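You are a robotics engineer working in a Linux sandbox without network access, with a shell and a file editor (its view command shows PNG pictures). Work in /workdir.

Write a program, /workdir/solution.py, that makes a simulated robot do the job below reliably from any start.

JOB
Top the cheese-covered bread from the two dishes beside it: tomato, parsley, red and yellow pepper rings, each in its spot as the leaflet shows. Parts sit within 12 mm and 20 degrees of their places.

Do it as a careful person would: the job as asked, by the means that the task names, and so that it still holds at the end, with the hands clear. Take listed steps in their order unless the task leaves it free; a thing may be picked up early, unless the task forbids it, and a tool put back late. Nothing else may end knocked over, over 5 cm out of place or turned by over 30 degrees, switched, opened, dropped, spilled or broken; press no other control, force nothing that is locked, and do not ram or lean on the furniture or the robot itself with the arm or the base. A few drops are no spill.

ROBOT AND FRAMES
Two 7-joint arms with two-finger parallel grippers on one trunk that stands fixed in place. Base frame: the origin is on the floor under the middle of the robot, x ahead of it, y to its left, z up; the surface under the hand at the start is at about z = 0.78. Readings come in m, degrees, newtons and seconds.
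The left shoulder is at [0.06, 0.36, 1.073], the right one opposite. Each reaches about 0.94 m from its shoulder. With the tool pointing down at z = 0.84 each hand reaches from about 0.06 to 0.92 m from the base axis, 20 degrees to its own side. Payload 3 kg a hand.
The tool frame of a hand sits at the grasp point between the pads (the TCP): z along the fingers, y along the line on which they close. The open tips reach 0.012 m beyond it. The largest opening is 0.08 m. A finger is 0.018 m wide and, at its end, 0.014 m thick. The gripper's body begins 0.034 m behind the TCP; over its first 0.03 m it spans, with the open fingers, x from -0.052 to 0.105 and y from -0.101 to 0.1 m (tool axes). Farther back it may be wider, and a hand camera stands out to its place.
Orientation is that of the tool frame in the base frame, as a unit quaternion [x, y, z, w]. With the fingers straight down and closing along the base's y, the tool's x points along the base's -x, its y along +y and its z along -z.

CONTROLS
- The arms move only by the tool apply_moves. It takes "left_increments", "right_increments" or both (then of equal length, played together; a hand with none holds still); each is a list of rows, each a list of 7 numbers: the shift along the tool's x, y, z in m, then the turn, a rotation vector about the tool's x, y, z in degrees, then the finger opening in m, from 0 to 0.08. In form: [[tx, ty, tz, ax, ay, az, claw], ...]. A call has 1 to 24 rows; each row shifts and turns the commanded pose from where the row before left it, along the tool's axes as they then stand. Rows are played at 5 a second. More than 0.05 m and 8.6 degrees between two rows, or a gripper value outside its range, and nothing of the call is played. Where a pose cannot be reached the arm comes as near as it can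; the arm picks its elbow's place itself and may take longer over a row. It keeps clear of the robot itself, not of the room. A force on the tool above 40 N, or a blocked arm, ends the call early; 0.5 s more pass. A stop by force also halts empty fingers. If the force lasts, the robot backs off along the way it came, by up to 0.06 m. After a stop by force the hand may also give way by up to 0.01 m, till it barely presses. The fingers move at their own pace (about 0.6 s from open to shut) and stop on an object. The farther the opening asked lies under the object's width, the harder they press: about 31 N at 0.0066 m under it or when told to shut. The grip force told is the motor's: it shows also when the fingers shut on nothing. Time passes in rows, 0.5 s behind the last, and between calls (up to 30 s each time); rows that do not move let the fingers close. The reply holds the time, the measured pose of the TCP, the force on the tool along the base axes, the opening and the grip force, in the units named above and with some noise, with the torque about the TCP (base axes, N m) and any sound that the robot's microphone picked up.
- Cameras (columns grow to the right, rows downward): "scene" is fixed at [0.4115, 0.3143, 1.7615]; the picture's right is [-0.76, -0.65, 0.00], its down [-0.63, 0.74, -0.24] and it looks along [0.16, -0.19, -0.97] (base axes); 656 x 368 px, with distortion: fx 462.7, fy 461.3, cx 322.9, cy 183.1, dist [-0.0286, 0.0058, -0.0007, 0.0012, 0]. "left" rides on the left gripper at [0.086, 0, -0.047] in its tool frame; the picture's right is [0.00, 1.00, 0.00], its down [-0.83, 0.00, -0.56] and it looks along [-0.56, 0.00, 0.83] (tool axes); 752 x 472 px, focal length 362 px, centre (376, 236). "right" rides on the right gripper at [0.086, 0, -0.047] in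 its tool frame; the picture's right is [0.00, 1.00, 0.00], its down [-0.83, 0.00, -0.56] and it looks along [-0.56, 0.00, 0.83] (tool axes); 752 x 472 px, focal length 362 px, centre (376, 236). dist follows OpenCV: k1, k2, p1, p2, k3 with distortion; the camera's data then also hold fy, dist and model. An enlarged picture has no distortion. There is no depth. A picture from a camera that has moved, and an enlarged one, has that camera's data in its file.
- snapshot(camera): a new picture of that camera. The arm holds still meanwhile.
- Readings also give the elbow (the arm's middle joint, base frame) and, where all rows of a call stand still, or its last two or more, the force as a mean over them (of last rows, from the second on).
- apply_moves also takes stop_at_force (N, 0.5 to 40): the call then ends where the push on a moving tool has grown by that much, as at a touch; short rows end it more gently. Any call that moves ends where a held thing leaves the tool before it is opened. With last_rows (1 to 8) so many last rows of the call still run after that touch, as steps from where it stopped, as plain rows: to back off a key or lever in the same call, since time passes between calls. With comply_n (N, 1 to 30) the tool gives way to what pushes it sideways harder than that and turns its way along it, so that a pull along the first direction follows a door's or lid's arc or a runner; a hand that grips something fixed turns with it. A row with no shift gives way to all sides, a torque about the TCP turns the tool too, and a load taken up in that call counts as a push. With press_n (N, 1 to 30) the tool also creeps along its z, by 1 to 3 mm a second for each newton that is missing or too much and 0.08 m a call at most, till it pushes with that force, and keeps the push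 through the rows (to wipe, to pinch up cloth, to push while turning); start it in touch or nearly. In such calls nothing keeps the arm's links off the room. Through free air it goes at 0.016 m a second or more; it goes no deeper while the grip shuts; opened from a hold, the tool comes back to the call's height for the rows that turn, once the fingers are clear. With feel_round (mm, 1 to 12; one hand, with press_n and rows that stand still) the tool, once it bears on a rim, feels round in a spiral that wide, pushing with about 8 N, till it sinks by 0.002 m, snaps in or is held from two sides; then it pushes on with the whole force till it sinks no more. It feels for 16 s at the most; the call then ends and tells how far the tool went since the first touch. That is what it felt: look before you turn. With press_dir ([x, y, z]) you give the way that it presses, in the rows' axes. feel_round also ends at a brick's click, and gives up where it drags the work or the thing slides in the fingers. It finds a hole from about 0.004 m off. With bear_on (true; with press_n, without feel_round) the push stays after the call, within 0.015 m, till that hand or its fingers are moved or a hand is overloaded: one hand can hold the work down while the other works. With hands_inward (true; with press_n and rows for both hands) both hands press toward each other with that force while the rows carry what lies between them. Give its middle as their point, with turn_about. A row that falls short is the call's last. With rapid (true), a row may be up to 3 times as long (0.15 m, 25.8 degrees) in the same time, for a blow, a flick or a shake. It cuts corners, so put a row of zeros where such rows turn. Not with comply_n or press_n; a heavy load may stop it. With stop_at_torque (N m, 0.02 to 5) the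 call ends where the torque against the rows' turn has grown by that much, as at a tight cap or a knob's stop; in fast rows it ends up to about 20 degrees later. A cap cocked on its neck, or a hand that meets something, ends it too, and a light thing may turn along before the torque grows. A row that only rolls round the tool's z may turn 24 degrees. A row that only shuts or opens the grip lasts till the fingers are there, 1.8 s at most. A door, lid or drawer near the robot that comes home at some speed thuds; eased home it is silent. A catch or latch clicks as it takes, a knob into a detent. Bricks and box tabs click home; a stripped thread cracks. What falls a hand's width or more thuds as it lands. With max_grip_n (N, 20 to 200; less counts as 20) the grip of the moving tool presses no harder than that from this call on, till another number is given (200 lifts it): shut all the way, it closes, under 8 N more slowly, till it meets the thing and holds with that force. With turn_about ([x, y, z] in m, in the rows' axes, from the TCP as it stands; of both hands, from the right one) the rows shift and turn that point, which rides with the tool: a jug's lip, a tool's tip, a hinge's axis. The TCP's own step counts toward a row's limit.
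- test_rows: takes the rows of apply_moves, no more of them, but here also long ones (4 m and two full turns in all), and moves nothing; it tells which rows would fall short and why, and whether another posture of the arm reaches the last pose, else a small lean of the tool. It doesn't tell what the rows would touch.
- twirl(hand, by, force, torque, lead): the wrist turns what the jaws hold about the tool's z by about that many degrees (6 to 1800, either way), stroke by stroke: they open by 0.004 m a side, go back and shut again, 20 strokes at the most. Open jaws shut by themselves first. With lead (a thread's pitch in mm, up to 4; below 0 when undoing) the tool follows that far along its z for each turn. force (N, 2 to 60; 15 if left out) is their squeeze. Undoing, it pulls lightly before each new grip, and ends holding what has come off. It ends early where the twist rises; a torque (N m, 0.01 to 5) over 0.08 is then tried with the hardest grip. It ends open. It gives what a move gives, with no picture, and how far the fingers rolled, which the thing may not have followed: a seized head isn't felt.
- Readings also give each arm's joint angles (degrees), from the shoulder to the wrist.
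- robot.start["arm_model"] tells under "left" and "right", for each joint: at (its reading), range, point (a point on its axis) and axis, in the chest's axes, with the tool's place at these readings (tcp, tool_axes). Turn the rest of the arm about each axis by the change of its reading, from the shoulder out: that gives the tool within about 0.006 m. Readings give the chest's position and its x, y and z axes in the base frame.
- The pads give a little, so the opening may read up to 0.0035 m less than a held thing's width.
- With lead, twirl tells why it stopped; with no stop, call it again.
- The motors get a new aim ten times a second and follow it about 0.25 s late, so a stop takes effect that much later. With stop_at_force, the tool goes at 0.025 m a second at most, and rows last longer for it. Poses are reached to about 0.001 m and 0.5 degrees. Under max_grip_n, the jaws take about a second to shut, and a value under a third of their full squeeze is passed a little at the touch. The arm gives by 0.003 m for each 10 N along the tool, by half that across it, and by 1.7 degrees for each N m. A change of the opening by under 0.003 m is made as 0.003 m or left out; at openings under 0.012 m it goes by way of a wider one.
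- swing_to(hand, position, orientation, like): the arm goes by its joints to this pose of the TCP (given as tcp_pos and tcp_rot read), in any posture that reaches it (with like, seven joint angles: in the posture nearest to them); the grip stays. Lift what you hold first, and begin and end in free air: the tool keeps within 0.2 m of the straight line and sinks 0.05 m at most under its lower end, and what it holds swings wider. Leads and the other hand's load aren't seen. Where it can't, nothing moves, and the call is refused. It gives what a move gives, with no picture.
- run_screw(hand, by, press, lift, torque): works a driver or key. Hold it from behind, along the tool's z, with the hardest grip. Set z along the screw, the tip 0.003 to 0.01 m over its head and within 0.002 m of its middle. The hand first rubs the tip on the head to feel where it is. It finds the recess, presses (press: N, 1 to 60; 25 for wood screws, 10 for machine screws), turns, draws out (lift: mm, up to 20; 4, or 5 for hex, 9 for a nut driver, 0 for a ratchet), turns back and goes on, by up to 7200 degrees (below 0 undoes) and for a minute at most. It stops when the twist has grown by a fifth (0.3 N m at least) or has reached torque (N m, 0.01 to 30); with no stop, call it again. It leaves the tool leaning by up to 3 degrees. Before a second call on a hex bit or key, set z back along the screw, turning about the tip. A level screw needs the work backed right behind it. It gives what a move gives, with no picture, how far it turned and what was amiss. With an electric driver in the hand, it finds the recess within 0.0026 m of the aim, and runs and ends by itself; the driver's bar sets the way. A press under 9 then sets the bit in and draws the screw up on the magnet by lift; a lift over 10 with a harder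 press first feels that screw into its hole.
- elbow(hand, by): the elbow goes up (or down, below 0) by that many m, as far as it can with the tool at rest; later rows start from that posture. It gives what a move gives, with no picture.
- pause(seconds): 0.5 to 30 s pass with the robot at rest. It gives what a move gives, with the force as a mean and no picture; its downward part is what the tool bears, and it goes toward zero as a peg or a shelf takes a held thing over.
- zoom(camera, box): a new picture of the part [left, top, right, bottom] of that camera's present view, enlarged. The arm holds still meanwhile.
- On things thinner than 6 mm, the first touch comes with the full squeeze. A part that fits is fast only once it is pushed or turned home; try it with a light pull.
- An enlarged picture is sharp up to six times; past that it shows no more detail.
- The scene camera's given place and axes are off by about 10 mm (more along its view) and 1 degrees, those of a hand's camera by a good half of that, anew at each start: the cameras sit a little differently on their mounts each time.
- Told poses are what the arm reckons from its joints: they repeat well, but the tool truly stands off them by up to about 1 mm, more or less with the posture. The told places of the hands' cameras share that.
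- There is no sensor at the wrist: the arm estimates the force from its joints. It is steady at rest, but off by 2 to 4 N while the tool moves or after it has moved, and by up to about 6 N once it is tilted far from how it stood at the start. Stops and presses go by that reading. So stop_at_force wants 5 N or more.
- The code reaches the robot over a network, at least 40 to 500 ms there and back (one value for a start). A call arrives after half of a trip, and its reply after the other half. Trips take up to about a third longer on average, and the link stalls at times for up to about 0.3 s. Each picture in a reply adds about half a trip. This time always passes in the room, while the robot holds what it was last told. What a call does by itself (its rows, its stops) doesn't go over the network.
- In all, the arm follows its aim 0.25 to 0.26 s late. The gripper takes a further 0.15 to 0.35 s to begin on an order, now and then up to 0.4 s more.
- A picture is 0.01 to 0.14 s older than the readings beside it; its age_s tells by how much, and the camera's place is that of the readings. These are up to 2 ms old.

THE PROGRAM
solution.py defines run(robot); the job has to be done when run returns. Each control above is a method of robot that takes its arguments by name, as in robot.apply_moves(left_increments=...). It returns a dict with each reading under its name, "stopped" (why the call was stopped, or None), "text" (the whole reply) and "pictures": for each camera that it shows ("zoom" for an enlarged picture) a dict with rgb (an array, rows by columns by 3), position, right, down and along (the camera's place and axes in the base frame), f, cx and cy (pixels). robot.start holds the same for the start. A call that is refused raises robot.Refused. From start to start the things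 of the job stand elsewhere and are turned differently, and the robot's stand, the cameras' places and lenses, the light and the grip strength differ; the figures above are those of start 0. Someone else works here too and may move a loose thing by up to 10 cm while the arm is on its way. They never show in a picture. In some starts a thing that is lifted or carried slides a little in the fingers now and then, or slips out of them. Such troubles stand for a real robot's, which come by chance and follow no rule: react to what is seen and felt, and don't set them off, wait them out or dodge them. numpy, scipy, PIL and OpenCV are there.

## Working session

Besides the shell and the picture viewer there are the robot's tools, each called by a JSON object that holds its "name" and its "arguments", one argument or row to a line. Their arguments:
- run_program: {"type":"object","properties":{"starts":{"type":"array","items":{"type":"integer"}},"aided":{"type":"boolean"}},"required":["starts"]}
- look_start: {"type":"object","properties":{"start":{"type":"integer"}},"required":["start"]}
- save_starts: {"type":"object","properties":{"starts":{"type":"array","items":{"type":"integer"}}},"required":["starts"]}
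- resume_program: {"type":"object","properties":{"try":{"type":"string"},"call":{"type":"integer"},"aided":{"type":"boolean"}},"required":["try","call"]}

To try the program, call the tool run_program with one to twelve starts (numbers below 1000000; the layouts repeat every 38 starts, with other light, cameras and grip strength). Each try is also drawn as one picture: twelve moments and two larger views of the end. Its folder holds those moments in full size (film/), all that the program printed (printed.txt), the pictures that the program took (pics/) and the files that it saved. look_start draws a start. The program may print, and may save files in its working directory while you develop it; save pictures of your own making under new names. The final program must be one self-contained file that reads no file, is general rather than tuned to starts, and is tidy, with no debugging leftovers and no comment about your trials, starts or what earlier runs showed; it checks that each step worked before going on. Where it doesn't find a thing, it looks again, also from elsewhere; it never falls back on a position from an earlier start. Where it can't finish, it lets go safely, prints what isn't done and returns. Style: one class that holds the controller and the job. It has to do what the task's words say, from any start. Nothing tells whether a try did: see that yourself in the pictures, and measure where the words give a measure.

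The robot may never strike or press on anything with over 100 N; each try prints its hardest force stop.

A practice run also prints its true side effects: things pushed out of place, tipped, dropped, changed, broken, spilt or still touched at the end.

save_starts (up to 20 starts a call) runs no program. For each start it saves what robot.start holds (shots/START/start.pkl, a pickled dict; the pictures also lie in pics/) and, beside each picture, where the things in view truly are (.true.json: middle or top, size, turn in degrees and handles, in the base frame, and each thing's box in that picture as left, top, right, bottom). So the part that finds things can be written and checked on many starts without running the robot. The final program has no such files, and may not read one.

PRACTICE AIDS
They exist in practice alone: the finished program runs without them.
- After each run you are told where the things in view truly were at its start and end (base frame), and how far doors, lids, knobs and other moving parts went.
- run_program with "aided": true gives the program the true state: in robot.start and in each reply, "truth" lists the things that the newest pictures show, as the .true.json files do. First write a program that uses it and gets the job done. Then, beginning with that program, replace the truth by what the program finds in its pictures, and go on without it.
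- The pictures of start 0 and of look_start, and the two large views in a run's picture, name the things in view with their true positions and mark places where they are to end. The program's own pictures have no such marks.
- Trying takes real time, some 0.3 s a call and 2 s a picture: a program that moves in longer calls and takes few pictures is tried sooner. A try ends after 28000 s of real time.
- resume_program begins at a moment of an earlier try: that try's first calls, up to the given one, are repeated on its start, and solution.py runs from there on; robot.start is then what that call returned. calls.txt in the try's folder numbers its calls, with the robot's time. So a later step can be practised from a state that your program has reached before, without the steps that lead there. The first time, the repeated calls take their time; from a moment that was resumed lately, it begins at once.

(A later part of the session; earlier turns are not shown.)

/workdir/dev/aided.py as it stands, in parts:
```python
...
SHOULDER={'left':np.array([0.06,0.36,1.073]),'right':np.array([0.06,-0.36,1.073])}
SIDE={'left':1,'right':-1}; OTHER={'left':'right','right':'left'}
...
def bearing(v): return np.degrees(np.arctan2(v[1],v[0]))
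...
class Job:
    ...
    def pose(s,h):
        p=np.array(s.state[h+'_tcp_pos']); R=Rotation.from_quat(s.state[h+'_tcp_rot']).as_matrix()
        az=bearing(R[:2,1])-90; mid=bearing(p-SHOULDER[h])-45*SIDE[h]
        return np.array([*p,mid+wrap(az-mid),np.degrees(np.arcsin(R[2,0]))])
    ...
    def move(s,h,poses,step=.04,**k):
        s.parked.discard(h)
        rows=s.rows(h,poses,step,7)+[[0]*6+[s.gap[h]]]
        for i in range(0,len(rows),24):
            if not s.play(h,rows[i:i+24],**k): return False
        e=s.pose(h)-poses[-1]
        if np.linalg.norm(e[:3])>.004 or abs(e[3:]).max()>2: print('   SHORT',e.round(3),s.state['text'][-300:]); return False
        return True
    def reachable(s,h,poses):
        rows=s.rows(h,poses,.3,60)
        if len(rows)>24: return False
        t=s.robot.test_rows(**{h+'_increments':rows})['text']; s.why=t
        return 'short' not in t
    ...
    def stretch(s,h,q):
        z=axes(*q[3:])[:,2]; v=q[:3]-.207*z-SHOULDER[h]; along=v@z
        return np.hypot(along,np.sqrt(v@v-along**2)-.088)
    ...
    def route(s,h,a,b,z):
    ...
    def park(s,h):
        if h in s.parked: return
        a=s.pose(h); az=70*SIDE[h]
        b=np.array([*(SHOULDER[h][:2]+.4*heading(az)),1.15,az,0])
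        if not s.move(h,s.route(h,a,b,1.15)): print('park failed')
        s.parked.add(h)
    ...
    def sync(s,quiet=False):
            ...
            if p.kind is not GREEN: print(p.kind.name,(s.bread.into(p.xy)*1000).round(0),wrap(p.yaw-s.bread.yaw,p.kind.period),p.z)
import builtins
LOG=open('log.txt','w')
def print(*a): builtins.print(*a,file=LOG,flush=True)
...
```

{"name": "run_program", "arguments": {
  "starts": [8,19,23,3,12,5],
  "aided": true
}}

```text
start 8: the program ran to its end; ended at 341 s after 1722 calls; force stops 1, the hardest at 40 N; side effects: none; picture: runs/019_start8/film.png
truly, at the start (base frame, m): red pepper ring middle [0.304, 0.699, 0.788], turned -94.0 degrees; red pepper ring middle [0.364, 0.641, 0.788], turned 152.0 degrees; yellow pepper ring middle [0.358, 0.589, 0.788], turned 108.0 degrees; yellow pepper ring middle [0.295, 0.651, 0.788], turned -23.0 degrees; curly parsley tuft middle [0.287, 0.203, 0.791], turned -44.0 degrees; curly parsley tuft middle [0.276, 0.096, 0.791], turned -102.0 degrees; curly parsley tuft middle [0.363, 0.199, 0.791], turned -134.0 degrees; curly parsley tuft middle [0.351, 0.094, 0.791], turned 152.0 degrees; cherry tomato slice middle [0.354, 0.147, 0.788], turned -115.0 degrees; cheese-covered bread middle [0.337, 0.39, 0.805], turned -90.0 degrees; small pizza board middle [0.337, 0.39, 0.788], turned -90.0 degrees; green pepper ring middle [0.288, 0.597, 0.788], turned -145.0 degrees; pizza leaflet middle [0.59, 0.294, 0.913], turned -91.0 degrees; square pepper dish middle [0.332, 0.644, 0.785], turned -97.0 degrees; green pepper ring middle [0.374, 0.69, 0.788], turned 164.0 degrees; square garnish dish middle [0.319, 0.147, 0.785], turned -95.0 degrees
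truly, at the end (base frame, m): red pepper ring middle [0.304, 0.699, 0.788], turned -94.0 degrees; red pepper ring middle [0.37, 0.423, 0.818], turned 150.0 degrees; yellow pepper ring middle [0.302, 0.425, 0.818], turned -90.0 degrees; curly parsley tuft middle [0.311, 0.393, 0.821], turned 105.0 degrees; curly parsley tuft middle [0.363, 0.199, 0.791], turned -134.0 degrees; curly parsley tuft middle [0.351, 0.094, 0.791], turned 152.0 degrees; cherry tomato slice middle [0.337, 0.39, 0.818], turned -91.0 degrees; cheese-covered bread middle [0.337, 0.39, 0.805], turned -90.0 degrees; small pizza board middle [0.337, 0.39, 0.788], turned -90.0 degrees; green pepper ring middle [0.288, 0.597, 0.788], turned -145.0 degrees; square pepper dish middle [0.332, 0.644, 0.785], turned -97.0 degrees; square garnish dish middle [0.319, 0.147, 0.785], turned -95.0 degrees; green pepper ring middle [0.374, 0.69, 0.788], turned 164.0 degrees; pizza leaflet middle [0.59, 0.294, 0.913], turned -91.0 degrees; bread slice middle [0.626, 0.624, 0.813]; serving board middle [0.664, 0.656, 0.788], turned -61.0 degrees

start 19: the program ran to its end; ended at 234 s after 152 calls; force stops 0; side effects: none; picture: runs/019_start19/film.png
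truly, at the start (base frame, m): red pepper ring middle [0.784, 0.218, 0.788], turned -120.0 degrees; red pepper ring middle [0.813, 0.139, 0.788], turned 127.0 degrees; yellow pepper ring middle [0.785, 0.095, 0.788], turned 82.0 degrees; yellow pepper ring middle [0.754, 0.178, 0.788], turned -48.0 degrees; curly parsley tuft middle [0.426, -0.127, 0.791], turned -89.0 degrees; curly parsley tuft middle [0.342, -0.194, 0.791], turned -147.0 degrees; curly parsley tuft middle [0.476, -0.183, 0.791], turned -179.0 degrees; curly parsley tuft middle [0.393, -0.248, 0.791], turned 107.0 degrees; cherry tomato slice middle [0.433, -0.213, 0.788], turned -160.0 degrees; square garnish dish middle [0.409, -0.189, 0.785], turned -140.0 degrees; pizza leaflet middle [0.644, -0.266, 0.913], turned -135.0 degrees; cheese-covered bread middle [0.585, -0.033, 0.805], turned -135.0 degrees; small pizza board middle [0.585, -0.033, 0.788], turned -135.0 degrees; green pepper ring middle [0.725, 0.133, 0.788], turned -170.0 degrees; square pepper dish middle [0.785, 0.156, 0.785], turned -123.0 degrees; green pepper ring middle [0.843, 0.18, 0.788], turned 139.0 degrees
truly, at the end (base frame, m): red pepper ring middle [0.631, -0.034, 0.818], turned -135.0 degrees; red pepper ring middle [0.538, -0.032, 0.818], turned 104.0 degrees; yellow pepper ring middle [0.586, -0.079, 0.818], turned 105.0 degrees; yellow pepper ring middle [0.585, 0.014, 0.818], turned -15.0 degrees; curly parsley tuft middle [0.553, -0.002, 0.821], turned -135.0 degrees; curly parsley tuft middle [0.617, -0.064, 0.821], turned -136.0 degrees; curly parsley tuft middle [0.554, -0.064, 0.821], turned -135.0 degrees; curly parsley tuft middle [0.618, -0.003, 0.821], turned -136.0 degrees; cherry tomato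 slice middle [0.585, -0.032, 0.818], turned -135.0 degrees

start 23: the program ran to its end; ended at 309 s after 181 calls; force stops 0; side effects: none; picture: runs/019_start23/film.png
truly, at the start (base frame, m): red pepper ring middle [0.798, 0.084, 0.788], turned -111.0 degrees; red pepper ring middle [0.839, 0.01, 0.788], turned 135.0 degrees; yellow pepper ring middle [0.818, -0.037, 0.788], turned 91.0 degrees; yellow pepper ring middle [0.775, 0.04, 0.788], turned -40.0 degrees; curly parsley tuft middle [0.46, -0.245, 0.791], turned -85.0 degrees; curly parsley tuft middle [0.381, -0.318, 0.791], turned -143.0 degrees; curly parsley tuft middle [0.514, -0.297, 0.791], turned -175.0 degrees; curly parsley tuft middle [0.437, -0.368, 0.791], turned 111.0 degrees; cherry tomato slice middle [0.474, -0.33, 0.788], turned -156.0 degrees; square garnish dish middle [0.448, -0.308, 0.785], turned -136.0 degrees; pizza leaflet middle [0.686, -0.396, 0.913], turned -133.0 degrees; cheese-covered bread middle [0.62, -0.139, 0.805], turned -135.0 degrees; small pizza board middle [0.62, -0.139, 0.788], turned -135.0 degrees
truly, at the end (base frame, m): red pepper ring middle [0.665, -0.14, 0.818], turned -135.0 degrees; red pepper ring middle [0.573, -0.138, 0.818], turned 105.0 degrees; yellow pepper ring middle [0.62, -0.087, 0.818], turned 107.0 degrees; yellow pepper ring middle [0.621, -0.186, 0.818], turned -16.0 degrees; curly parsley tuft middle [0.589, -0.108, 0.821], turned -135.0 degrees; curly parsley tuft middle [0.651, -0.169, 0.821], turned -135.0 degrees; curly parsley tuft middle [0.649, -0.111, 0.821], turned -132.0 degrees; curly parsley tuft middle [0.588, -0.17, 0.821], turned -135.0 degrees; cherry tomato slice middle [0.62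, -0.139, 0.818], turned -139.0 degrees

start 3: the program ran to its end; ended at 279 s after 155 calls; force stops 0; side effects: none; picture: runs/019_start3/film.png
truly, at the start (base frame, m): red pepper ring middle [0.774, 0.072, 0.788], turned -138.0 degrees; red pepper ring middle [0.777, -0.012, 0.788], turned 109.0 degrees; yellow pepper ring middle [0.737, -0.045, 0.788], turned 64.0 degrees; yellow pepper ring middle [0.734, 0.043, 0.788], turned -66.0 degrees; curly parsley tuft middle [0.404, -0.235, 0.791], turned -90.0 degrees; curly parsley tuft middle [0.319, -0.302, 0.791], turned -148.0 degrees; curly parsley tuft middle [0.454, -0.292, 0.791], turned -180.0 degrees; curly parsley tuft middle [0.371, -0.357, 0.791], turned 106.0 degrees; cherry tomato slice middle [0.411, -0.322, 0.788], turned -161.0 degrees; square garnish dish middle [0.387, -0.297, 0.785], turned -141.0 degrees; pizza leaflet middle [0.634, -0.396, 0.913], turned -134.0 degrees; cheese-covered bread middle [0.549, -0.139, 0.805], turned -135.0 degrees; small pizza board middle [0.549, -0.139, 0.788], turned -135.0 degrees
truly, at the end (base frame, m): red pepper ring middle [0.596, -0.14, 0.818], turned -135.0 degrees; red pepper ring middle [0.503, -0.138, 0.818], turned 105.0 degrees; yellow pepper ring middle [0.548, -0.092, 0.818], turned 106.0 degrees; yellow pepper ring middle [0.549, -0.187, 0.818], turned -15.0 degrees; curly parsley tuft middle [0.519, -0.108, 0.821], turned -135.0 degrees; curly parsley tuft middle [0.579, -0.168, 0.821], turned -135.0 degrees; curly parsley tuft middle [0.581, -0.108, 0.821], turned -134.0 degrees; curly parsley tuft middle [0.52, -0.17, 0.821], turned -128.0 degrees; cherry tomato slice middle [0.549, -0.139, 0.818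], turned -134.0 degrees

start 12: the program ran to its end; ended at 748 s after 2554 calls; force stops 0; side effects: none; picture: runs/019_start12/film.png
truly, at the start (base frame, m): red pepper ring middle [0.327, 0.66, 0.788], turned -87.0 degrees; red pepper ring middle [0.394, 0.609, 0.788], turned 159.0 degrees; yellow pepper ring middle [0.395, 0.557, 0.788], turned 115.0 degrees; yellow pepper ring middle [0.324, 0.61, 0.788], turned -16.0 degrees; curly parsley tuft middle [0.315, 0.203, 0.791], turned -45.0 degrees; curly parsley tuft middle [0.301, 0.096, 0.791], turned -103.0 degrees; curly parsley tuft middle [0.39, 0.198, 0.791], turned -135.0 degrees; curly parsley tuft middle [0.376, 0.094, 0.791], turned 151.0 degrees; cherry tomato slice middle [0.38, 0.146, 0.788], turned -116.0 degrees; green pepper ring middle [0.325, 0.556, 0.788], turned -138.0 degrees; square pepper dish middle [0.362, 0.608, 0.785], turned -91.0 degrees; cheese-covered bread middle [0.337, 0.39, 0.805], turned -90.0 degrees; green pepper ring middle [0.399, 0.659, 0.788], turned 171.0 degrees; small pizza board middle [0.337, 0.39, 0.788], turned -90.0 degrees; square garnish dish middle [0.346, 0.147, 0.785], turned -96.0 degrees; pizza leaflet middle [0.598, 0.284, 0.913], turned -94.0 degrees
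truly, at the end (base frame, m): red pepper ring middle [0.327, 0.66, 0.788], turned -87.0 degrees; red pepper ring middle [0.394, 0.609, 0.788], turned 159.0 degrees; yellow pepper ring middle [0.395, 0.557, 0.788], turned 115.0 degrees; yellow pepper ring middle [0.324, 0.61, 0.788], turned -16.0 degrees; curly parsley tuft middle [0.337, 0.35, 0.821], turned -89.0 degrees; curly parsley tuft middle [0.336, 0.431, 0.821], turned -89.0 degrees; curly parsley tuft middle [0.39, 0.198, 0.791], turned -135.0 degrees; curly parsley tuft middle [0.376, 0.39, 0.821], turned -90.0 degrees; cherry tomato slice middle [0.337, 0.391, 0.818], turned -90.0 degrees; cheese-covered bread middle [0.337, 0.39, 0.805], turned -90.0 degrees; small pizza board middle [0.337, 0.39, 0.788], turned -90.0 degrees; pizza leaflet middle [0.598, 0.284, 0.913], turned -94.0 degrees; green pepper ring middle [0.325, 0.556, 0.788], turned -138.0 degrees; square garnish dish middle [0.346, 0.147, 0.785], turned -96.0 degrees; green pepper ring middle [0.399, 0.659, 0.788], turned 171.0 degrees; square pepper dish middle [0.362, 0.608, 0.785], turned -91.0 degrees

start 5: the program ran to its end; ended at 227 s after 142 calls; force stops 0; side effects: none; picture: runs/019_start5/film.png
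truly, at the start (base frame, m): red pepper ring middle [0.833, 0.336, 0.788], turned -139.0 degrees; red pepper ring middle [0.836, 0.252, 0.788], turned 108.0 degrees; yellow pepper ring middle [0.795, 0.219, 0.788], turned 64.0 degrees; yellow pepper ring middle [0.793, 0.308, 0.788], turned -67.0 degrees; curly parsley tuft middle [0.442, -0.02, 0.791], turned -81.0 degrees; curly parsley tuft middle [0.368, -0.099, 0.791], turned -139.0 degrees; curly parsley tuft middle [0.499, -0.069, 0.791], turned -171.0 degrees; curly parsley tuft middle [0.426, -0.145, 0.791], turned 115.0 degrees; cherry tomato slice middle [0.461, -0.105, 0.788], turned -153.0 degrees; pizza leaflet middle [0.707, -0.174, 0.913], turned -135.0 degrees; green pepper ring middle [0.751, 0.274, 0.788], turned 171.0 degrees; cheese-covered bread middle [0.62, 0.073, 0.805], turned -135.0 degrees; small pizza board middle [0.62, 0.073, 0.788], turned -135.0 degrees; square garnish dish middle [0.434, -0.084, 0.785], turned -132.0 degrees; square pepper dish middle [0.815, 0.277, 0.785], turned -142.0 degrees; green pepper ring middle [0.878, 0.281, 0.788], turned 120.0 degrees
truly, at the end (base frame, m): red pepper ring middle [0.667, 0.072, 0.818], turned -135.0 degrees; red pepper ring middle [0.573, 0.074, 0.818], turned 105.0 degrees; yellow pepper ring middle [0.62, 0.121, 0.818], turned 105.0 degrees; yellow pepper ring middle [0.62, 0.024, 0.818], turned -15.0 degrees; curly parsley tuft middle [0.589, 0.042, 0.821], turned -135.0 degrees; curly parsley tuft middle [0.651, 0.043, 0.821], turned -136.0 degrees; curly parsley tuft middle [0.59, 0.104, 0.821], turned -135.0 degrees; curly parsley tuft middle [0.426, -0.145, 0.791], turned 115.0 degrees; cherry tomato slice middle [0.622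, 0.075, 0.818], turned -138.0 degrees
```

```bash
cd /workdir; for d in runs/019*; do echo == $d; grep -E "STOP|SHORT|LOST|MOVED|changed|NO PLAN|no view|failed" $d/log.txt | cut -c1-150 | head -14; tail -9 $d/log.txt | tr '\n' ';' | sed 's/ pepper//g'; echo; done
```

```text
== runs/019_start12
     changed: cherry tomato slice [0.338, 0.39, 0.849] -91.0 0
     changed: cherry tomato slice [0.337, 0.391, 0.818] -90.0 0
   SHORT [ 1.13000e-01  1.13400e+00 -1.30000e-02  2.88669e+02  1.19640e+01] hand out of reach, approached as far as the arm can: row 2 (row 2: the arm
park failed
NO PLAN
NO PLAN
NO PLAN
NO PLAN
NO PLAN
NO PLAN
NO PLAN
NO PLAN
NO PLAN
NO PLAN
tomato [-1.  0.] 0.0 0.814;red [-270.  -10.] 3.0 0.784;red [-219.   57.] 9.0 0.784;yellow [-167.   58.] -35.0 0.784;yellow [-220.  -13.] -46.0 0.784;tuft [40. -0.] 1.0 0.814;tuft [-41.  -1.] 1.0 0.814;tuft [192.  53.] -45.0 0.784;tuft [ 0. 39.] 0.0 0.814;
== runs/019_start19
   STOP stopped in row 1 (right hand): the held thing left the tool; the commanded pose is now the measured one
     changed: cherry tomato slice [0.585, -0.032, 0.85] -136.0 1
     changed: cherry tomato slice [0.585, -0.032, 0.818] -135.0 0
     changed: red pepper ring [0.631, -0.034, 0.849] -135.0 0
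     changed: red pepper ring [0.631, -0.034, 0.818] -135.0 0
     changed: bread slice [0.98, -0.072, 0.8] None None
     changed: red pepper ring [0.538, -0.031, 0.85] 104.0 0
     changed: red pepper ring [0.538, -0.032, 0.818] 104.0 0
     changed: yellow pepper ring [0.586, -0.079, 0.847] 105.0 1
     changed: yellow pepper ring [0.586, -0.079, 0.818] 105.0 0
     changed: yellow pepper ring [0.586, 0.014, 0.848] -15.0 0
     changed: yellow pepper ring [0.585, 0.014, 0.818] -15.0 0
     changed: curly parsley tuft [0.615, -0.064, 0.852] -135.0 0
     changed: curly parsley tuft [0.617, -0.064, 0.821] -136.0 0
tomato [-1. -1.] 0.0 0.814;red [-32.  33.] 0.0 0.814;red [ 33. -34.] -1.0 0.814;yellow [32. 33.] 0.0 0.814;yellow [-33. -33.] 0.0 0.814;tuft [  1. -45.] 0.0 0.814;tuft [-1. 45.] -1.0 0.814;tuft [44.  0.] 0.0 0.814;tuft [-45.   2.] -1.0 0.814;
== runs/019_start23
   SHORT [-0.002 -0.001  0.005 -0.388 -0.214] rce: 0.1
     changed: green pepper ring [0.863, 0.055, 0.788] 147.0 0
   SHORT [ 0.003 -0.002  0.001 -0.356 -0.298] orce: 0.1
     changed: cherry tomato slice [0.621, -0.14, 0.849] -140.0 0
     changed: cherry tomato slice [0.62, -0.139, 0.818] -139.0 0
   SHORT [ 0.003  0.001  0.004  0.153 -0.   ] ht_grip_force: 0.1
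   STOP stopped in row 1 (left hand): the held thing left the tool; the commanded pose is now the measured one
     changed: red pepper ring [0.666, -0.14, 0.849] -135.0 0
     changed: red pepper ring [0.665, -0.14, 0.818] -135.0 0
     changed: red pepper ring [0.572, -0.137, 0.847] 105.0 0
     changed: red pepper ring [0.573, -0.138, 0.818] 105.0 0
     changed: yellow pepper ring [0.621, -0.186, 0.849] -15.0 0
     changed: yellow pepper ring [0.621, -0.186, 0.818] -16.0 0
   SHORT [ 4.24000e-01 -9.21000e-01 -9.70000e-02 -2.11826e+02 -1.08000e-01] right_grip_force: 0.1
tomato [0. 0.] -4.0 0.814;red [-31.  33.] 0.0 0.814;red [ 33. -34.] 0.0 0.814;yellow [-37. -37.] 2.0 0.814;yellow [33. 34.] -1.0 0.814;tuft [  0. -44.] 0.0 0.814;tuft [-1. 43.] 0.0 0.814;tuft [-40.   1.] 3.0 0.814;tuft [45. -1.] 0.0 0.814;
== runs/019_start3
   STOP stopped in row 1 (right hand): the held thing left the tool; the commanded pose is now the measured one
     changed: cherry tomato slice [0.549, -0.139, 0.849] -135.0 0
     changed: cherry tomato slice [0.549, -0.139, 0.818] -134.0 0
     changed: red pepper ring [0.596, -0.14, 0.848] -135.0 0
     changed: red pepper ring [0.596, -0.14, 0.818] -135.0 0
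     changed: bread slice [0.945, -0.178, 0.8] None None
   STOP stopped in row 1 (left hand): the held thing left the tool; the commanded pose is now the measured one
     changed: red pepper ring [0.777, -0.012, 0.804] 109.0 0
     changed: red pepper ring [0.503, -0.139, 0.818] 105.0 0
     changed: yellow pepper ring [0.549, -0.187, 0.848] -15.0 0
     changed: yellow pepper ring [0.55, -0.187, 0.818] -15.0 0
     changed: yellow pepper ring [0.549, -0.093, 0.848] 106.0 1
     changed: yellow pepper ring [0.548, -0.092, 0.818] 106.0 0
     changed: curly parsley tuft [0.581, -0.169, 0.851] -135.0 0
tomato [0. 0.] 1.0 0.814;red [-33.  34.] 0.0 0.814;red [ 32. -33.] 0.0 0.814;yellow [-33. -34.] 1.0 0.814;yellow [34. 34.] 0.0 0.814;tuft [ -1. -43.] 0.0 0.814;tuft [-1. 42.] 0.0 0.814;tuft [-45.   1.] 1.0 0.814;tuft [42.  1.] 7.0 0.814;
== runs/019_start5
     changed: cherry tomato slice [0.621, 0.075, 0.849] -138.0 1
     changed: cherry tomato slice [0.622, 0.075, 0.818] -138.0 0
   SHORT [ 0.002  0.004 -0.001  0.326 -0.043] 
     changed: red pepper ring [0.667, 0.073, 0.85] -135.0 0
     changed: red pepper ring [0.667, 0.072, 0.818] -135.0 0
     changed: red pepper ring [0.573, 0.073, 0.849] 105.0 0
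     changed: red pepper ring [0.573, 0.074, 0.818] 105.0 0
     changed: yellow pepper ring [0.62, 0.025, 0.851] -15.0 0
     changed: yellow pepper ring [0.62, 0.024, 0.818] -15.0 0
     changed: yellow pepper ring [0.619, 0.122, 0.849] 104.0 1
     changed: yellow pepper ring [0.62, 0.121, 0.818] 105.0 0
     changed: curly parsley tuft [0.651, 0.043, 0.849] -135.0 1
     changed: curly parsley tuft [0.651, 0.043, 0.821] -136.0 0
     changed: curly parsley tuft [0.589, 0.104, 0.851] -135.0 0
tomato [-3.  0.] -3.0 0.814;red [-33.  34.] 0.0 0.814;red [ 33. -34.] 0.0 0.814;yellow [-34. -34.] 0.0 0.814;yellow [35. 35.] 0.0 0.814;tuft [44. -0.] 0.0 0.814;tuft [-1. 43.] -1.0 0.814;tuft [ -1. -43.] 0.0 0.814;tuft [291.  17.] -110.0 0.784;
== runs/019_start8
   SHORT [ 0.004 -0.001 -0.001 -0.252  0.094]  0.08
   STOP stopped in row 1 (right hand): the held thing left the tool; the commanded pose is now the measured one
     changed: cherry tomato slice [0.354, 0.146, 0.804] -115.0 0
     changed: cherry tomato slice [0.337, 0.39, 0.818] -91.0 0
   SHORT [ 1.28000e-01  1.12900e+00 -1.00000e-02  2.92746e+02  1.22350e+01] ]
park failed
     changed: red pepper ring [0.37, 0.424, 0.85] 150.0 1
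   SHORT [ 0.     0.    -0.007 -0.131 -0.023] 38
     changed: red pepper ring [0.37, 0.423, 0.818] 150.0 0
NO PLAN
NO PLAN
NO PLAN
NO PLAN
NO PLAN
tomato [0. 0.] -1.0 0.814;red [-309.  -33.] -4.0 0.784;red [-33.  33.] 0.0 0.814;yellow [-35. -35.] 0.0 0.814;yellow [-261.  -42.] -53.0 0.784;tuft [ -3. -26.] -165.0 0.814;tuft [191.  26.] -44.0 0.784;tuft [296.  14.] -118.0 0.784;tuft [187. -50.] 46.0 0.784;
```

```bash
cd /workdir; echo 5; tail -32 runs/019_start5/log.txt | head -24| cut -c1-260; echo 12; grep -v "^   no " runs/019_start12/log.txt | cut -c1-420 | head -24; grep "^   no " runs/019_start12/log.txt | cut -c1-240 | awk 'NR%150==1' | head
```

```text
5
  place err [ 0.4  0.7 -0.5]
tuft (0, -0.0395) t 182.9
  plan 249 1 cost 4.2 left [ 4.99e-01 -6.90e-02  8.00e-01 -1.71e+02  0.00e+00] [ 5.89e-01  1.04e-01  8.30e-01 -1.35e+02  0.00e+00] [ 0.     -0.0435]
  grip ask 17.9 19.5@4.9 err [ 0.4  0.  -0.2] [0.5, 1.7, 1.7]
     changed: curly parsley tuft [0.589, 0.104, 0.851] -135.0 0
  carried 19.5@4.8 in hand [-0.  0.  8.] 0
     changed: curly parsley tuft [0.59, 0.104, 0.821] -135.0 0
  place err [ 0.1 -0.2 -0.4]
tuft (-0.04, 0) t 199.7
NO PLAN
tuft (-0.04, 0) t 199.7
NO PLAN
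tuft (-0.04, 0) t 199.7
NO PLAN
tuft (-0.04, 0) t 199.7
NO PLAN
tuft (0.04, 0) t 199.7
  plan 244 1 cost 2.6 left [ 0.442 -0.02   0.8    1.5    0.   ] [ 5.89e-01  4.20e-02  8.30e-01 -5.25e+01  0.00e+00] [0.044 0.   ]
  grip ask 20.8 22.0@4.0 err [-0.1 -0.1 -0.5] [0.3, 0.6, 0.7]
     changed: curly parsley tuft [0.589, 0.041, 0.851] -135.0 0
  carried 22.0@3.1 in hand [-1. -0.  9.] 0
     changed: curly parsley tuft [0.589, 0.042, 0.821] -135.0 0
  place err [ 0.1 -0.4 -0.2]
tomato [-3.  0.] -3.0 0.814
12
tomato (0, 0) t 59.4
  plan 479 3 cost 2.0 right [3.78e-01 1.45e-01 8.00e-01 1.99e+02 1.20e+01] [  0.335   0.388   0.831 225.     12.   ] [0. 0.]
  grip ask 28.4 28.7@2.4 err [-0.1  0.5  0.5] [-0.3, -0.6, -0.6]
     changed: cherry tomato slice [0.338, 0.39, 0.849] -91.0 0
  carried 28.6@0.9 in hand [-0. -0. 12.] 0
     changed: cherry tomato slice [0.337, 0.391, 0.818] -90.0 0
  place err [ 0.1 -0.  -0.5]
red pepper (-0.033, 0.033) t 81.3
   SHORT [ 1.13000e-01  1.13400e+00 -1.30000e-02  2.88669e+02  1.19640e+01] hand out of reach, approached as far as the arm can: row 2 (row 2: the arm is stretched; short by 0.028 m and 7.0 degrees)
right joints allow a turn about the tool's z of: [270.0, -60.0]
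chest position: [-0.0001, -0.0001, 1.0731]
chest axes: [[1.0, 0.0, 0.0], [0.0, 1.0, 0.0001], [0.0, -0.0001, 1.0]]
park failed
NO PLAN
red pepper (-0.033, 0.033) t 89.1
NO PLAN
red pepper (-0.033, 0.033) t 89.1
NO PLAN
red pepper (-0.033, 0.033) t 89.1
NO PLAN
red pepper (0.033, -0.033) t 89.1
NO PLAN
red pepper (0.033, -0.033) t 89.1
NO PLAN
   no right [169.  12.] [195.  12.] right hand would fall short: row 10, 12 (row 10: the arm would meet the other arm; short by 0.021 m and 2.0 degrees; no clear posture reaches the last
   no left [-57.   0.] [60.  0.] left hand would fall short: row 10, 11, 12 (row 10: the arm would meet the other arm; short by 0.016 m and 8.0 degrees; no clear posture reaches the l
   no left [76. 26.] [68. 26.] left hand would fall short: row 10, 11, 12 (row 10: the arm would meet the robot's body; short by 0.036 m and 1.0 degrees; no clear posture reaches th
   no left [82.  0.] [8. 0.] left hand would fall short: row 10, 11, 12 (row 10: the arm would meet the robot's body; short by 0.08 m and 21.0 degrees; no clear posture reaches th
   no left [40. 26.] [-45.  26.] left hand would fall short: row 10, 11, 12 (row 10: the arm would meet the other arm; short by 0.084 m and 28.0 degrees; no clear posture reaches the 
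   no right [225.  12.] [180.  12.] right hand would fall short: row 1, 10, 11, 12 (row 1: the arm is stretched; short by 0.023 m and 0.0 degrees; no clear posture reaches the last pose 
```

```bash
cd /workdir; echo 8; grep -v "^   no " runs/019_start8/log.txt | cut -c1-200 | grep -vE "^(left_|right_|chest|clock)" | sed -n 22,75p; echo 23;  grep -vE "^(left_|right_|chest|clock|   no )" runs/019_start23/log.txt | cut -c1-220 | grep -B3 -A6 "e-01" | head -40
```

```text
8
     changed: red pepper ring [0.37, 0.423, 0.818] 150.0 0
  place err [ 0.5  0.2 -0.9]
red pepper (0.033, -0.033) t 107.0
NO PLAN
red pepper (0.033, -0.033) t 107.0
NO PLAN
red pepper (0.033, -0.033) t 107.0
NO PLAN
red pepper (0.033, -0.033) t 107.0
NO PLAN
yellow pepper (0.033, 0.033) t 107.0
NO PLAN
yellow pepper (0.033, 0.033) t 107.0
NO PLAN
yellow pepper (0.033, 0.033) t 107.0
NO PLAN
yellow pepper (0.033, 0.033) t 107.0
NO PLAN
yellow pepper (-0.033, -0.033) t 107.0
  plan 332 36 cost 6.3 left [  0.293   0.657   0.801 112.     26.   ] [ 0.305  0.43   0.832 45.    26.   ] [-0.03582843 -0.03582843]
  grip ask 31.3 31.5@1.1 err [-0.2 -0.  -0. ] [2.7, 1.0, -0.8]
     changed: yellow pepper ring [0.3, 0.425, 0.849] -90.0 0
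  carried 31.5@0.9 in hand [ 1. -1. 14.] 0
     changed: yellow pepper ring [0.302, 0.425, 0.818] -90.0 0
  place err [ 0.4 -0.1 -0.4]
tuft (0, 0.0395) t 257.5
NO PLAN
tuft (0, 0.0395) t 257.5
NO PLAN
tuft (0, 0.0395) t 257.5
NO PLAN
tuft (0, 0.0395) t 257.5
NO PLAN
tuft (0, -0.0395) t 257.5
   SHORT [  0.109  -0.305  -0.258 -25.012  26.327] 0.0338
left joints allow a turn about the tool's z of: [280.0, 0.0]
park failed
  plan 253 8 cost 6.3 right [2.71e-01 9.30e-02 8.02e-01 2.13e+02 2.60e+01] [  0.292   0.386   0.833 225.     26.   ] [ 0.     -0.0415]
  grip ask 19.1 21.0@8.3 err [-0.  -0.2  0.9] [-0.4, 0.5, 4.0]
   SHORT [-3.000e-03 -2.000e-03  1.000e-03 -5.770e-01  2.477e+00] 21
right joints allow a turn about the tool's z of: [220.0, -100.0]
     changed: curly parsley tuft [0.293, 0.389, 0.852] -91.0 3
  carried 21.0@8.3 in hand [-0.  0. 14.] 3
   SHORT [-2.000e-03  1.000e-03  2.300e-02 -5.800e-02  1.552e+00]  out of reach, approached as far as the arm can: row 2 (row 2: the arm would meet the other arm; short by 0.003 m and 0.0 degrees)
right joints allow a turn about the tool's z of: [230.0, -90.0]
   SHORT [-2.000e-03  1.000e-03  2.800e-02 -5.800e-02  1.552e+00]  out of reach, approached as far as the arm can: row 1 (row 1: the arm would meet the other arm; short by 0.028 m and 2.0 degrees)
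right joints allow a turn about the tool's z of: [230.0, -90.0]
   SHORT [-0.002  0.    -0.032 -0.068  1.655]  out of reach, approached as far as the arm can: row 1 (row 1: the arm would meet the other arm; short by 0.013 m and 2.0 degrees)
right joints allow a turn about the tool's z of: [230.0, -90.0]
     changed: curly parsley tuft [0.311, 0.393, 0.821] 105.0 180
  place err [-2.1  0.7 27.6]
tuft (0, -0.0395) t 339.8
NO PLAN
tuft (0, -0.0395) t 339.8
23
     changed: cherry tomato slice [0.62, -0.139, 0.818] -139.0 0
  place err [-0.1 -0.2  0. ]
red pepper (-0.033, 0.033) t 89.7
  plan 170 1 cost 3.8 left [ 7.960e-01  8.200e-02  8.000e-01 -1.335e+02  1.200e+01] [ 6.640e-01 -1.400e-01  8.310e-01 -1.575e+02  1.200e+01] [-0.033  0.033]
   SHORT [ 0.003  0.001  0.004  0.153 -0.   ] ht_grip_force: 0.1
left joints allow a turn about the tool's z of: [120.0, -230.0]
red pepper (-0.033, 0.033) t 107.6
  plan 170 1 cost 1.8 left [ 7.960e-01  8.200e-02  8.000e-01 -1.335e+02  1.200e+01] [ 6.640e-01 -1.400e-01  8.310e-01 -1.575e+02  1.200e+01] [-0.033  0.033]
   STOP stopped in row 1 (left hand): the held thing left the tool; the commanded pose is now the measured one
  grip ask 31.1 31.3@1.4 err [0.  0.5 0.1] [2.2, 0.4, 1.2]
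     changed: red pepper ring [0.666, -0.14, 0.849] -135.0 0
  carried 31.3@1.7 in hand [-1.  1. 11.] 0
     changed: red pepper ring [0.665, -0.14, 0.818] -135.0 0
  place err [-0.7 -0.1 -0.9]
red pepper (0.033, -0.033) t 127.1
  plan 47 1 cost 4.8 left [ 8.330e-01  9.000e-03  8.010e-01 -1.725e+02  2.600e+01] [ 5.680e-01 -1.370e-01  8.320e-01 -2.025e+02  2.600e+01] [ 0.033 -0.033]
  grip ask 31.4 31.6@1.8 err [0.  0.2 0.4] [3.7, 0.3, 0.4]
     changed: red pepper ring [0.572, -0.137, 0.847] 105.0 0
  carried 31.6@1.8 in hand [-1. -1. 14.] 0
     changed: red pepper ring [0.573, -0.138, 0.818] 105.0 0
  place err [-0.2  0.2 -0.2]
yellow pepper (0.033, 0.033) t 148.3
  plan 263 1 cost 1.7 left [ 7.750e-01  4.000e-02  7.980e-01 -1.675e+02  0.000e+00] [   0.62    -0.186    0.829 -142.5      0.   ] [0.033 0.033]
  grip ask 31.1 31.3@2.7 err [-0.3 -0.5  0.5] [-0.9, 2.8, 0.2]
     changed: yellow pepper ring [0.621, -0.186, 0.849] -15.0 0
  carried 31.3@2.6 in hand [ 1.  1. 10.] 0
     changed: yellow pepper ring [0.621, -0.186, 0.818] -16.0 0
  place err [-0.2  0.3 -0.1]
yellow pepper (-0.033, -0.033) t 169.2
   SHORT [ 4.24000e-01 -9.21000e-01 -9.70000e-02 -2.11826e+02 -1.08000e-01] right_grip_force: 0.1
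left joints allow a turn about the tool's z of: [110.0, -220.0]
park failed
  plan 86 7 cost 9.2 left [ 8.12e-01 -3.90e-02  8.01e-01 -1.64e+02  2.60e+01] [ 6.15e-01 -9.10e-02  8.32e-01 -1.50e+02  2.60e+01] [-0.03582843 -0.03582843]
  grip ask 30.7 30.9@2.6 err [-0.1 -0.4  0.3] [3.3, 1.0, 0.4]
     changed: yellow pepper ring [0.621, -0.088, 0.849] 107.0 0
  carried 30.9@2.8 in hand [ 0. -0. 14.] 0
     changed: yellow pepper ring [0.62, -0.087, 0.818] 107.0 0
  place err [-0.1  0.2  0.2]
tuft (0, 0.0395) t 200.0
--
```

```bash
cd /workdir; python3 - <<'E'
s=open('dev/aided.py').read()
s=s[:s.index('import builtins')]+'''
import re
def run(robot):
    j=Job(robot); j.sync(); j.park('left'); j.park('right'); f=open('log.txt','w'); R=[]
    for h,home,pts in (('left',[.42,.55,.95,0,0],[(.292,.39),(.304,.425),(.304,.355),(.337,.345),(.37,.39),(.295,.65),(.28,.1)]),('right',[.38,0,.95,45,0],[(.292,.39),(.304,.425),(.337,.435),(.38,.39),(.28,.1)])):
        home=np.array(home,float); a=j.pose(h); j.move(h,j.route(h,a,home,.95))
        for p in pts:
            base=bearing(np.array(p)-SHOULDER[h][:2]); print(h,p,'r=%.3f'%np.linalg.norm(p-SHOULDER[h][:2]),file=f)
            for lean in (0,12,20,26):
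                line=''
                for rel in np.arange(-210,121,30)*SIDE[h]:
                    q=np.array([*p,.83 if .3<p[1]<.5 else .8,base+rel,lean]); n=home.copy(); n[3:]=q[3:]
                    ok=j.reachable(h,[n,q+[0,0,.06,0,0],q]); t=j.why
                    c='.' if ok else 'B' if 'body' in t else 'O' if 'other arm' in t else 'S' if 'stretched' in t else 'J' if 'joint' in t else 'I' if 'itself' in t else '?'
                    line+=' %s%3d'%(c,j.stretch(h,q)*1000); R.append((h,q,t))
                print('  %2d'%lean,line,file=f,flush=True)
        j.park(h)
    pickle.dump(R,open('R.pkl','wb')); pickle.dump(robot.start['arm_model'],open('arm.pkl','wb'))
'''
open('solution.py','w').write(s)
E
```

```text
(no output)
```

{"name": "run_program", "arguments": {
  "starts": [8],
  "aided": true
}}

```text
start 8: the program ran to its end; ended at 104 s after 585 calls; force stops 0; side effects: none; picture: runs/020_start8/film.png
truly, at the start (base frame, m): red pepper ring middle [0.304, 0.699, 0.788], turned -94.0 degrees; red pepper ring middle [0.364, 0.641, 0.788], turned 152.0 degrees; yellow pepper ring middle [0.358, 0.589, 0.788], turned 108.0 degrees; yellow pepper ring middle [0.295, 0.651, 0.788], turned -23.0 degrees; curly parsley tuft middle [0.287, 0.203, 0.791], turned -44.0 degrees; curly parsley tuft middle [0.276, 0.096, 0.791], turned -102.0 degrees; curly parsley tuft middle [0.363, 0.199, 0.791], turned -134.0 degrees; curly parsley tuft middle [0.351, 0.094, 0.791], turned 152.0 degrees; cherry tomato slice middle [0.354, 0.147, 0.788], turned -115.0 degrees; cheese-covered bread middle [0.337, 0.39, 0.805], turned -90.0 degrees; small pizza board middle [0.337, 0.39, 0.788], turned -90.0 degrees; green pepper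 ring middle [0.288, 0.597, 0.788], turned -145.0 degrees; pizza leaflet middle [0.59, 0.294, 0.913], turned -91.0 degrees; square pepper dish middle [0.332, 0.644, 0.785], turned -97.0 degrees; green pepper ring middle [0.374, 0.69, 0.788], turned 164.0 degrees; square garnish dish middle [0.319, 0.147, 0.785], turned -95.0 degrees
truly, at the end (base frame, m): red pepper ring middle [0.304, 0.699, 0.788], turned -94.0 degrees; red pepper ring middle [0.364, 0.641, 0.788], turned 152.0 degrees; yellow pepper ring middle [0.358, 0.589, 0.788], turned 108.0 degrees; yellow pepper ring middle [0.295, 0.651, 0.788], turned -23.0 degrees; curly parsley tuft middle [0.287, 0.203, 0.791], turned -44.0 degrees; curly parsley tuft middle [0.276, 0.096, 0.791], turned -102.0 degrees; curly parsley tuft middle [0.363, 0.199, 0.791], turned -134.0 degrees; curly parsley tuft middle [0.351, 0.094, 0.791], turned 152.0 degrees; cherry tomato slice middle [0.354, 0.147, 0.788], turned -115.0 degrees; green pepper ring middle [0.288, 0.597, 0.788], turned -145.0 degrees; square pepper dish middle [0.332, 0.644, 0.785], turned -97.0 degrees; green pepper ring middle [0.374, 0.69, 0.788], turned 164.0 degrees
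```

```bash
cd /workdir; cat runs/020_start8/log.txt; python3 - <<'E'
import pickle,re,collections
R=pickle.load(open('runs/020_start8/R.pkl','rb'))
c=collections.Counter(re.sub(r'[\d.]+','#',re.sub(r'row [\d, ]+','row ',t)) for h,q,t in R)
for t,n in c.most_common(9): print(n,t[:260])
A=pickle.load(open('runs/020_start8/arm.pkl','rb')); print(A['left'])
E
```

```text
left (0.292, 0.39) r=0.234
   0  B150 B150 J150 J150 J150 J150 J150 J150 J150 J150 J150 J150
  12  B123 B120 J123 J136 B154 .173 .187 .192 .187 .173 J154 J136
  20  B114 B112 B114 J131 J161 .192 .214 .222 .214 .192 J161 J131
  26  B112 B115 J112 B130 J169 .208 .236 .246 .236 .208 J169 J130
left (0.304, 0.425) r=0.253
   0  B168 B168 J168 J168 J168 J168 J168 J168 J168 J168 J168 J168
  12  B140 B136 B140 J153 B172 .191 .205 .210 .205 .191 J172 J153
  20  B130 B126 B130 B148 .179 .210 .233 .241 .233 .210 .179 J148
  26  B126 B126 J126 J146 .186 .226 .254 .264 .254 .226 .186 J146
left (0.304, 0.355) r=0.244
   0  B160 B160 J160 J160 J160 J160 J160 J160 J160 J160 J160 J160
  12  B133 B129 B133 J145 J164 .183 .197 .202 .197 .183 J164 J145
  20  B123 B119 B123 B140 B171 .202 .224 .232 .224 .202 J171 J140
  26  B120 B120 B120 B139 .178 .218 .246 .256 .246 .218 .178 J139
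left (0.337, 0.345) r=0.277
   0  B192 B192 .192 .192 .192 .192 .192 .192 .192 .192 .192 .192
  12  B163 B159 J163 .177 .196 .215 .230 .235 .230 .215 .196 .177
  20  B151 B146 B151 J171 .202 .234 .257 .266 .257 .234 .202 J171
  26  B146 B143 B146 J169 .209 .250 .279 .289 .279 .250 .209 J169
left (0.37, 0.39) r=0.311
   0  .226 .226 .226 .226 .226 .226 .226 .226 .226 .226 .226 .226
  12  B196 B191 .196 .209 .229 .249 .264 .269 .264 .249 .229 .209
  20  B182 B176 .182 .203 .235 .268 .291 .300 .291 .268 .235 .203
  26  B175 .170 .175 .200 .241 .283 .312 .323 .312 .283 .241 .200
left (0.295, 0.65) r=0.373
   0  .292 .292 .292 .292 .292 .292 .292 .292 .292 .292 .292 .292
  12  .264 .259 .264 .277 .295 .314 .329 .334 .329 .314 .295 .277
  20  .250 .245 .250 .270 .300 .332 .356 .364 .356 .332 .300 .270
  26  .244 .239 .244 .267 .306 .347 .377 .387 .377 .347 .306 .267
left (0.28, 0.1) r=0.341
   0  J261 B261 .261 .261 .261 .261 .261 .261 .261 .261 .261 .261
  12  J233 B229 B233 B246 .264 .283 .296 .302 .296 .283 .264 .246
  20  J221 J216 B221 B239 J269 .300 .323 .332 .323 .300 .269 .239
  26  J215 J211 B215 B237 J275 .315 .344 .355 .344 .315 .275 .237
right (0.292, 0.39) r=0.785
   0  J697 O697 O697 O697 O697 O697 O697 O697 O697 O697 O697 O697
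  12  J663 J658 O663 O678 O699 O720 O736 O742 O736 O720 O699 O678
  20  J644 .636 O644 O667 O701 O737 O763 O773 S763 S737 .701 O667
  26  .632 .622 O632 O661 O704 O749 O784 O796 S784 S749 .704 .661
right (0.304, 0.425) r=0.822
   0  J734 O734 O734 O734 O734 O734 O734 O734 O734 O734 O734 O734
  12  J700 J695 O700 O715 O736 O757 O773 O779 S773 S757 S736 O715
  20  J681 O673 O681 O704 O738 O773 O800 O810 S800 S773 S738 .704
  26  .668 .659 O668 O697 O741 O786 O821 S833 S821 S786 S741 .697
right (0.337, 0.435) r=0.842
   0  J754 S754 S754 S754 S754 S754 S754 S754 S754 S754 S754 O754
  12  J720 O715 O720 O735 O756 O777 S793 S799 S793 S777 S756 S735
  20  J700 .692 O700 O724 O758 O793 O820 S830 S820 S793 S758 S724
  26  .688 .678 O688 O717 O760 O806 S840 S853 S840 S806 S760 .717
right (0.38, 0.39) r=0.815
   0  J728 S728 S728 S728 S728 S728 S728 S728 S728 S728 S728 J728
  12  J694 .688 .694 .708 S729 S750 S766 S772 S766 S750 S729 .708
  20  J674 .666 .674 O698 O731 O767 S793 S803 S793 S767 S731 .698
  26  .662 .652 .662 O691 O734 O780 S814 S827 S814 S780 S734 .691
right (0.28, 0.1) r=0.510
   0  .427 .427 .427 .427 .427 .427 .427 .427 .427 .427 .427 .427
  12  .395 .391 .395 .409 .429 .449 .464 .469 .464 .449 .429 .409
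  20  .379 .372 .379 .401 .433 .466 .491 .500 .491 .466 .433 .401
  26  .370 .362 .370 .396 .437 .480 .512 .523 .512 .480 .437 .396
280 every row is in reach
55 left hand would fall short: row (row : the arm would meet the robot's body; short by # m and # degrees; another posture of the arm reaches the last pose)
42 right hand would fall short: row (row : the arm is stretched; short by # m and # degrees; no clear posture reaches the last pose from here)
37 left hand would fall short: row (row : joint #, # at its end (# is at the shoulder); short by # m and # degrees; another posture of the arm reaches the last pose)
31 left hand would fall short: row (row : joint # at its end (# is at the shoulder); short by # m and # degrees; another posture of the arm reaches the last pose)
27 right hand would fall short: row (row : the arm would meet the other arm; short by # m and # degrees; no clear posture reaches the last pose from here; it does with the tool turned by [#, #, #] degrees about the base axes)
27 right hand would fall short: row (row : the arm would meet the other arm; short by # m and # degrees; no clear posture reaches the last pose from here)
19 right hand would fall short: row (row : the arm would meet the other arm; short by # m and # degrees; no clear posture reaches the last pose from here; it does with the tool turned by [#, -#, #] degrees about the base axes)
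11 right hand would fall short: row (row : the arm is stretched; short by # m and # degrees; no clear posture reaches the last pose from here; it does with the tool turned by [#, -#, -#] degrees about the base axes)
{'at': [-26.66, -39.69, 2.21, 152.32, 1.6, 67.37, -25.49], 'range': [[-164.0, 164.0], [-99.0, 99.0], [-164.0, 164.0], [6.0, 174.0], [-164.0, 164.0], [-33.0, 179.0], [-209.0, 119.0]], 'point': [[0.06, 0.36, 0.0], [0.06, 0.36, 0.0], [-0.1204, 0.2695, 0.2432], [-0.0622, 0.2951, 0.2958], [0.2871, 0.4596, 0.2241], [0.2871, 0.4596, 0.2241], [0.3665, 0.4974, 0.1171]], 'axis': [[0.0, 0.0, -1.0], [-0.4486, 0.8937, 0.0], [0.5708, 0.2865, -0.7695], [-0.4217, 0.9064, 0.0247], [-0.8327, -0.3979, 0.385], [-0.4316, 0.9021, -0.0011], [-0.0002, 0.0011, 1.0]], 'slides': [False, False, False, False, False, False, False], 'tcp': [0.3665, 0.4973, 0.0171], 'tool_axes': [[-1.0, -0.0014, -0.0002], [-0.0014, 1.0, -0.0011], [0.0002, -0.0011, -1.0]]}
```

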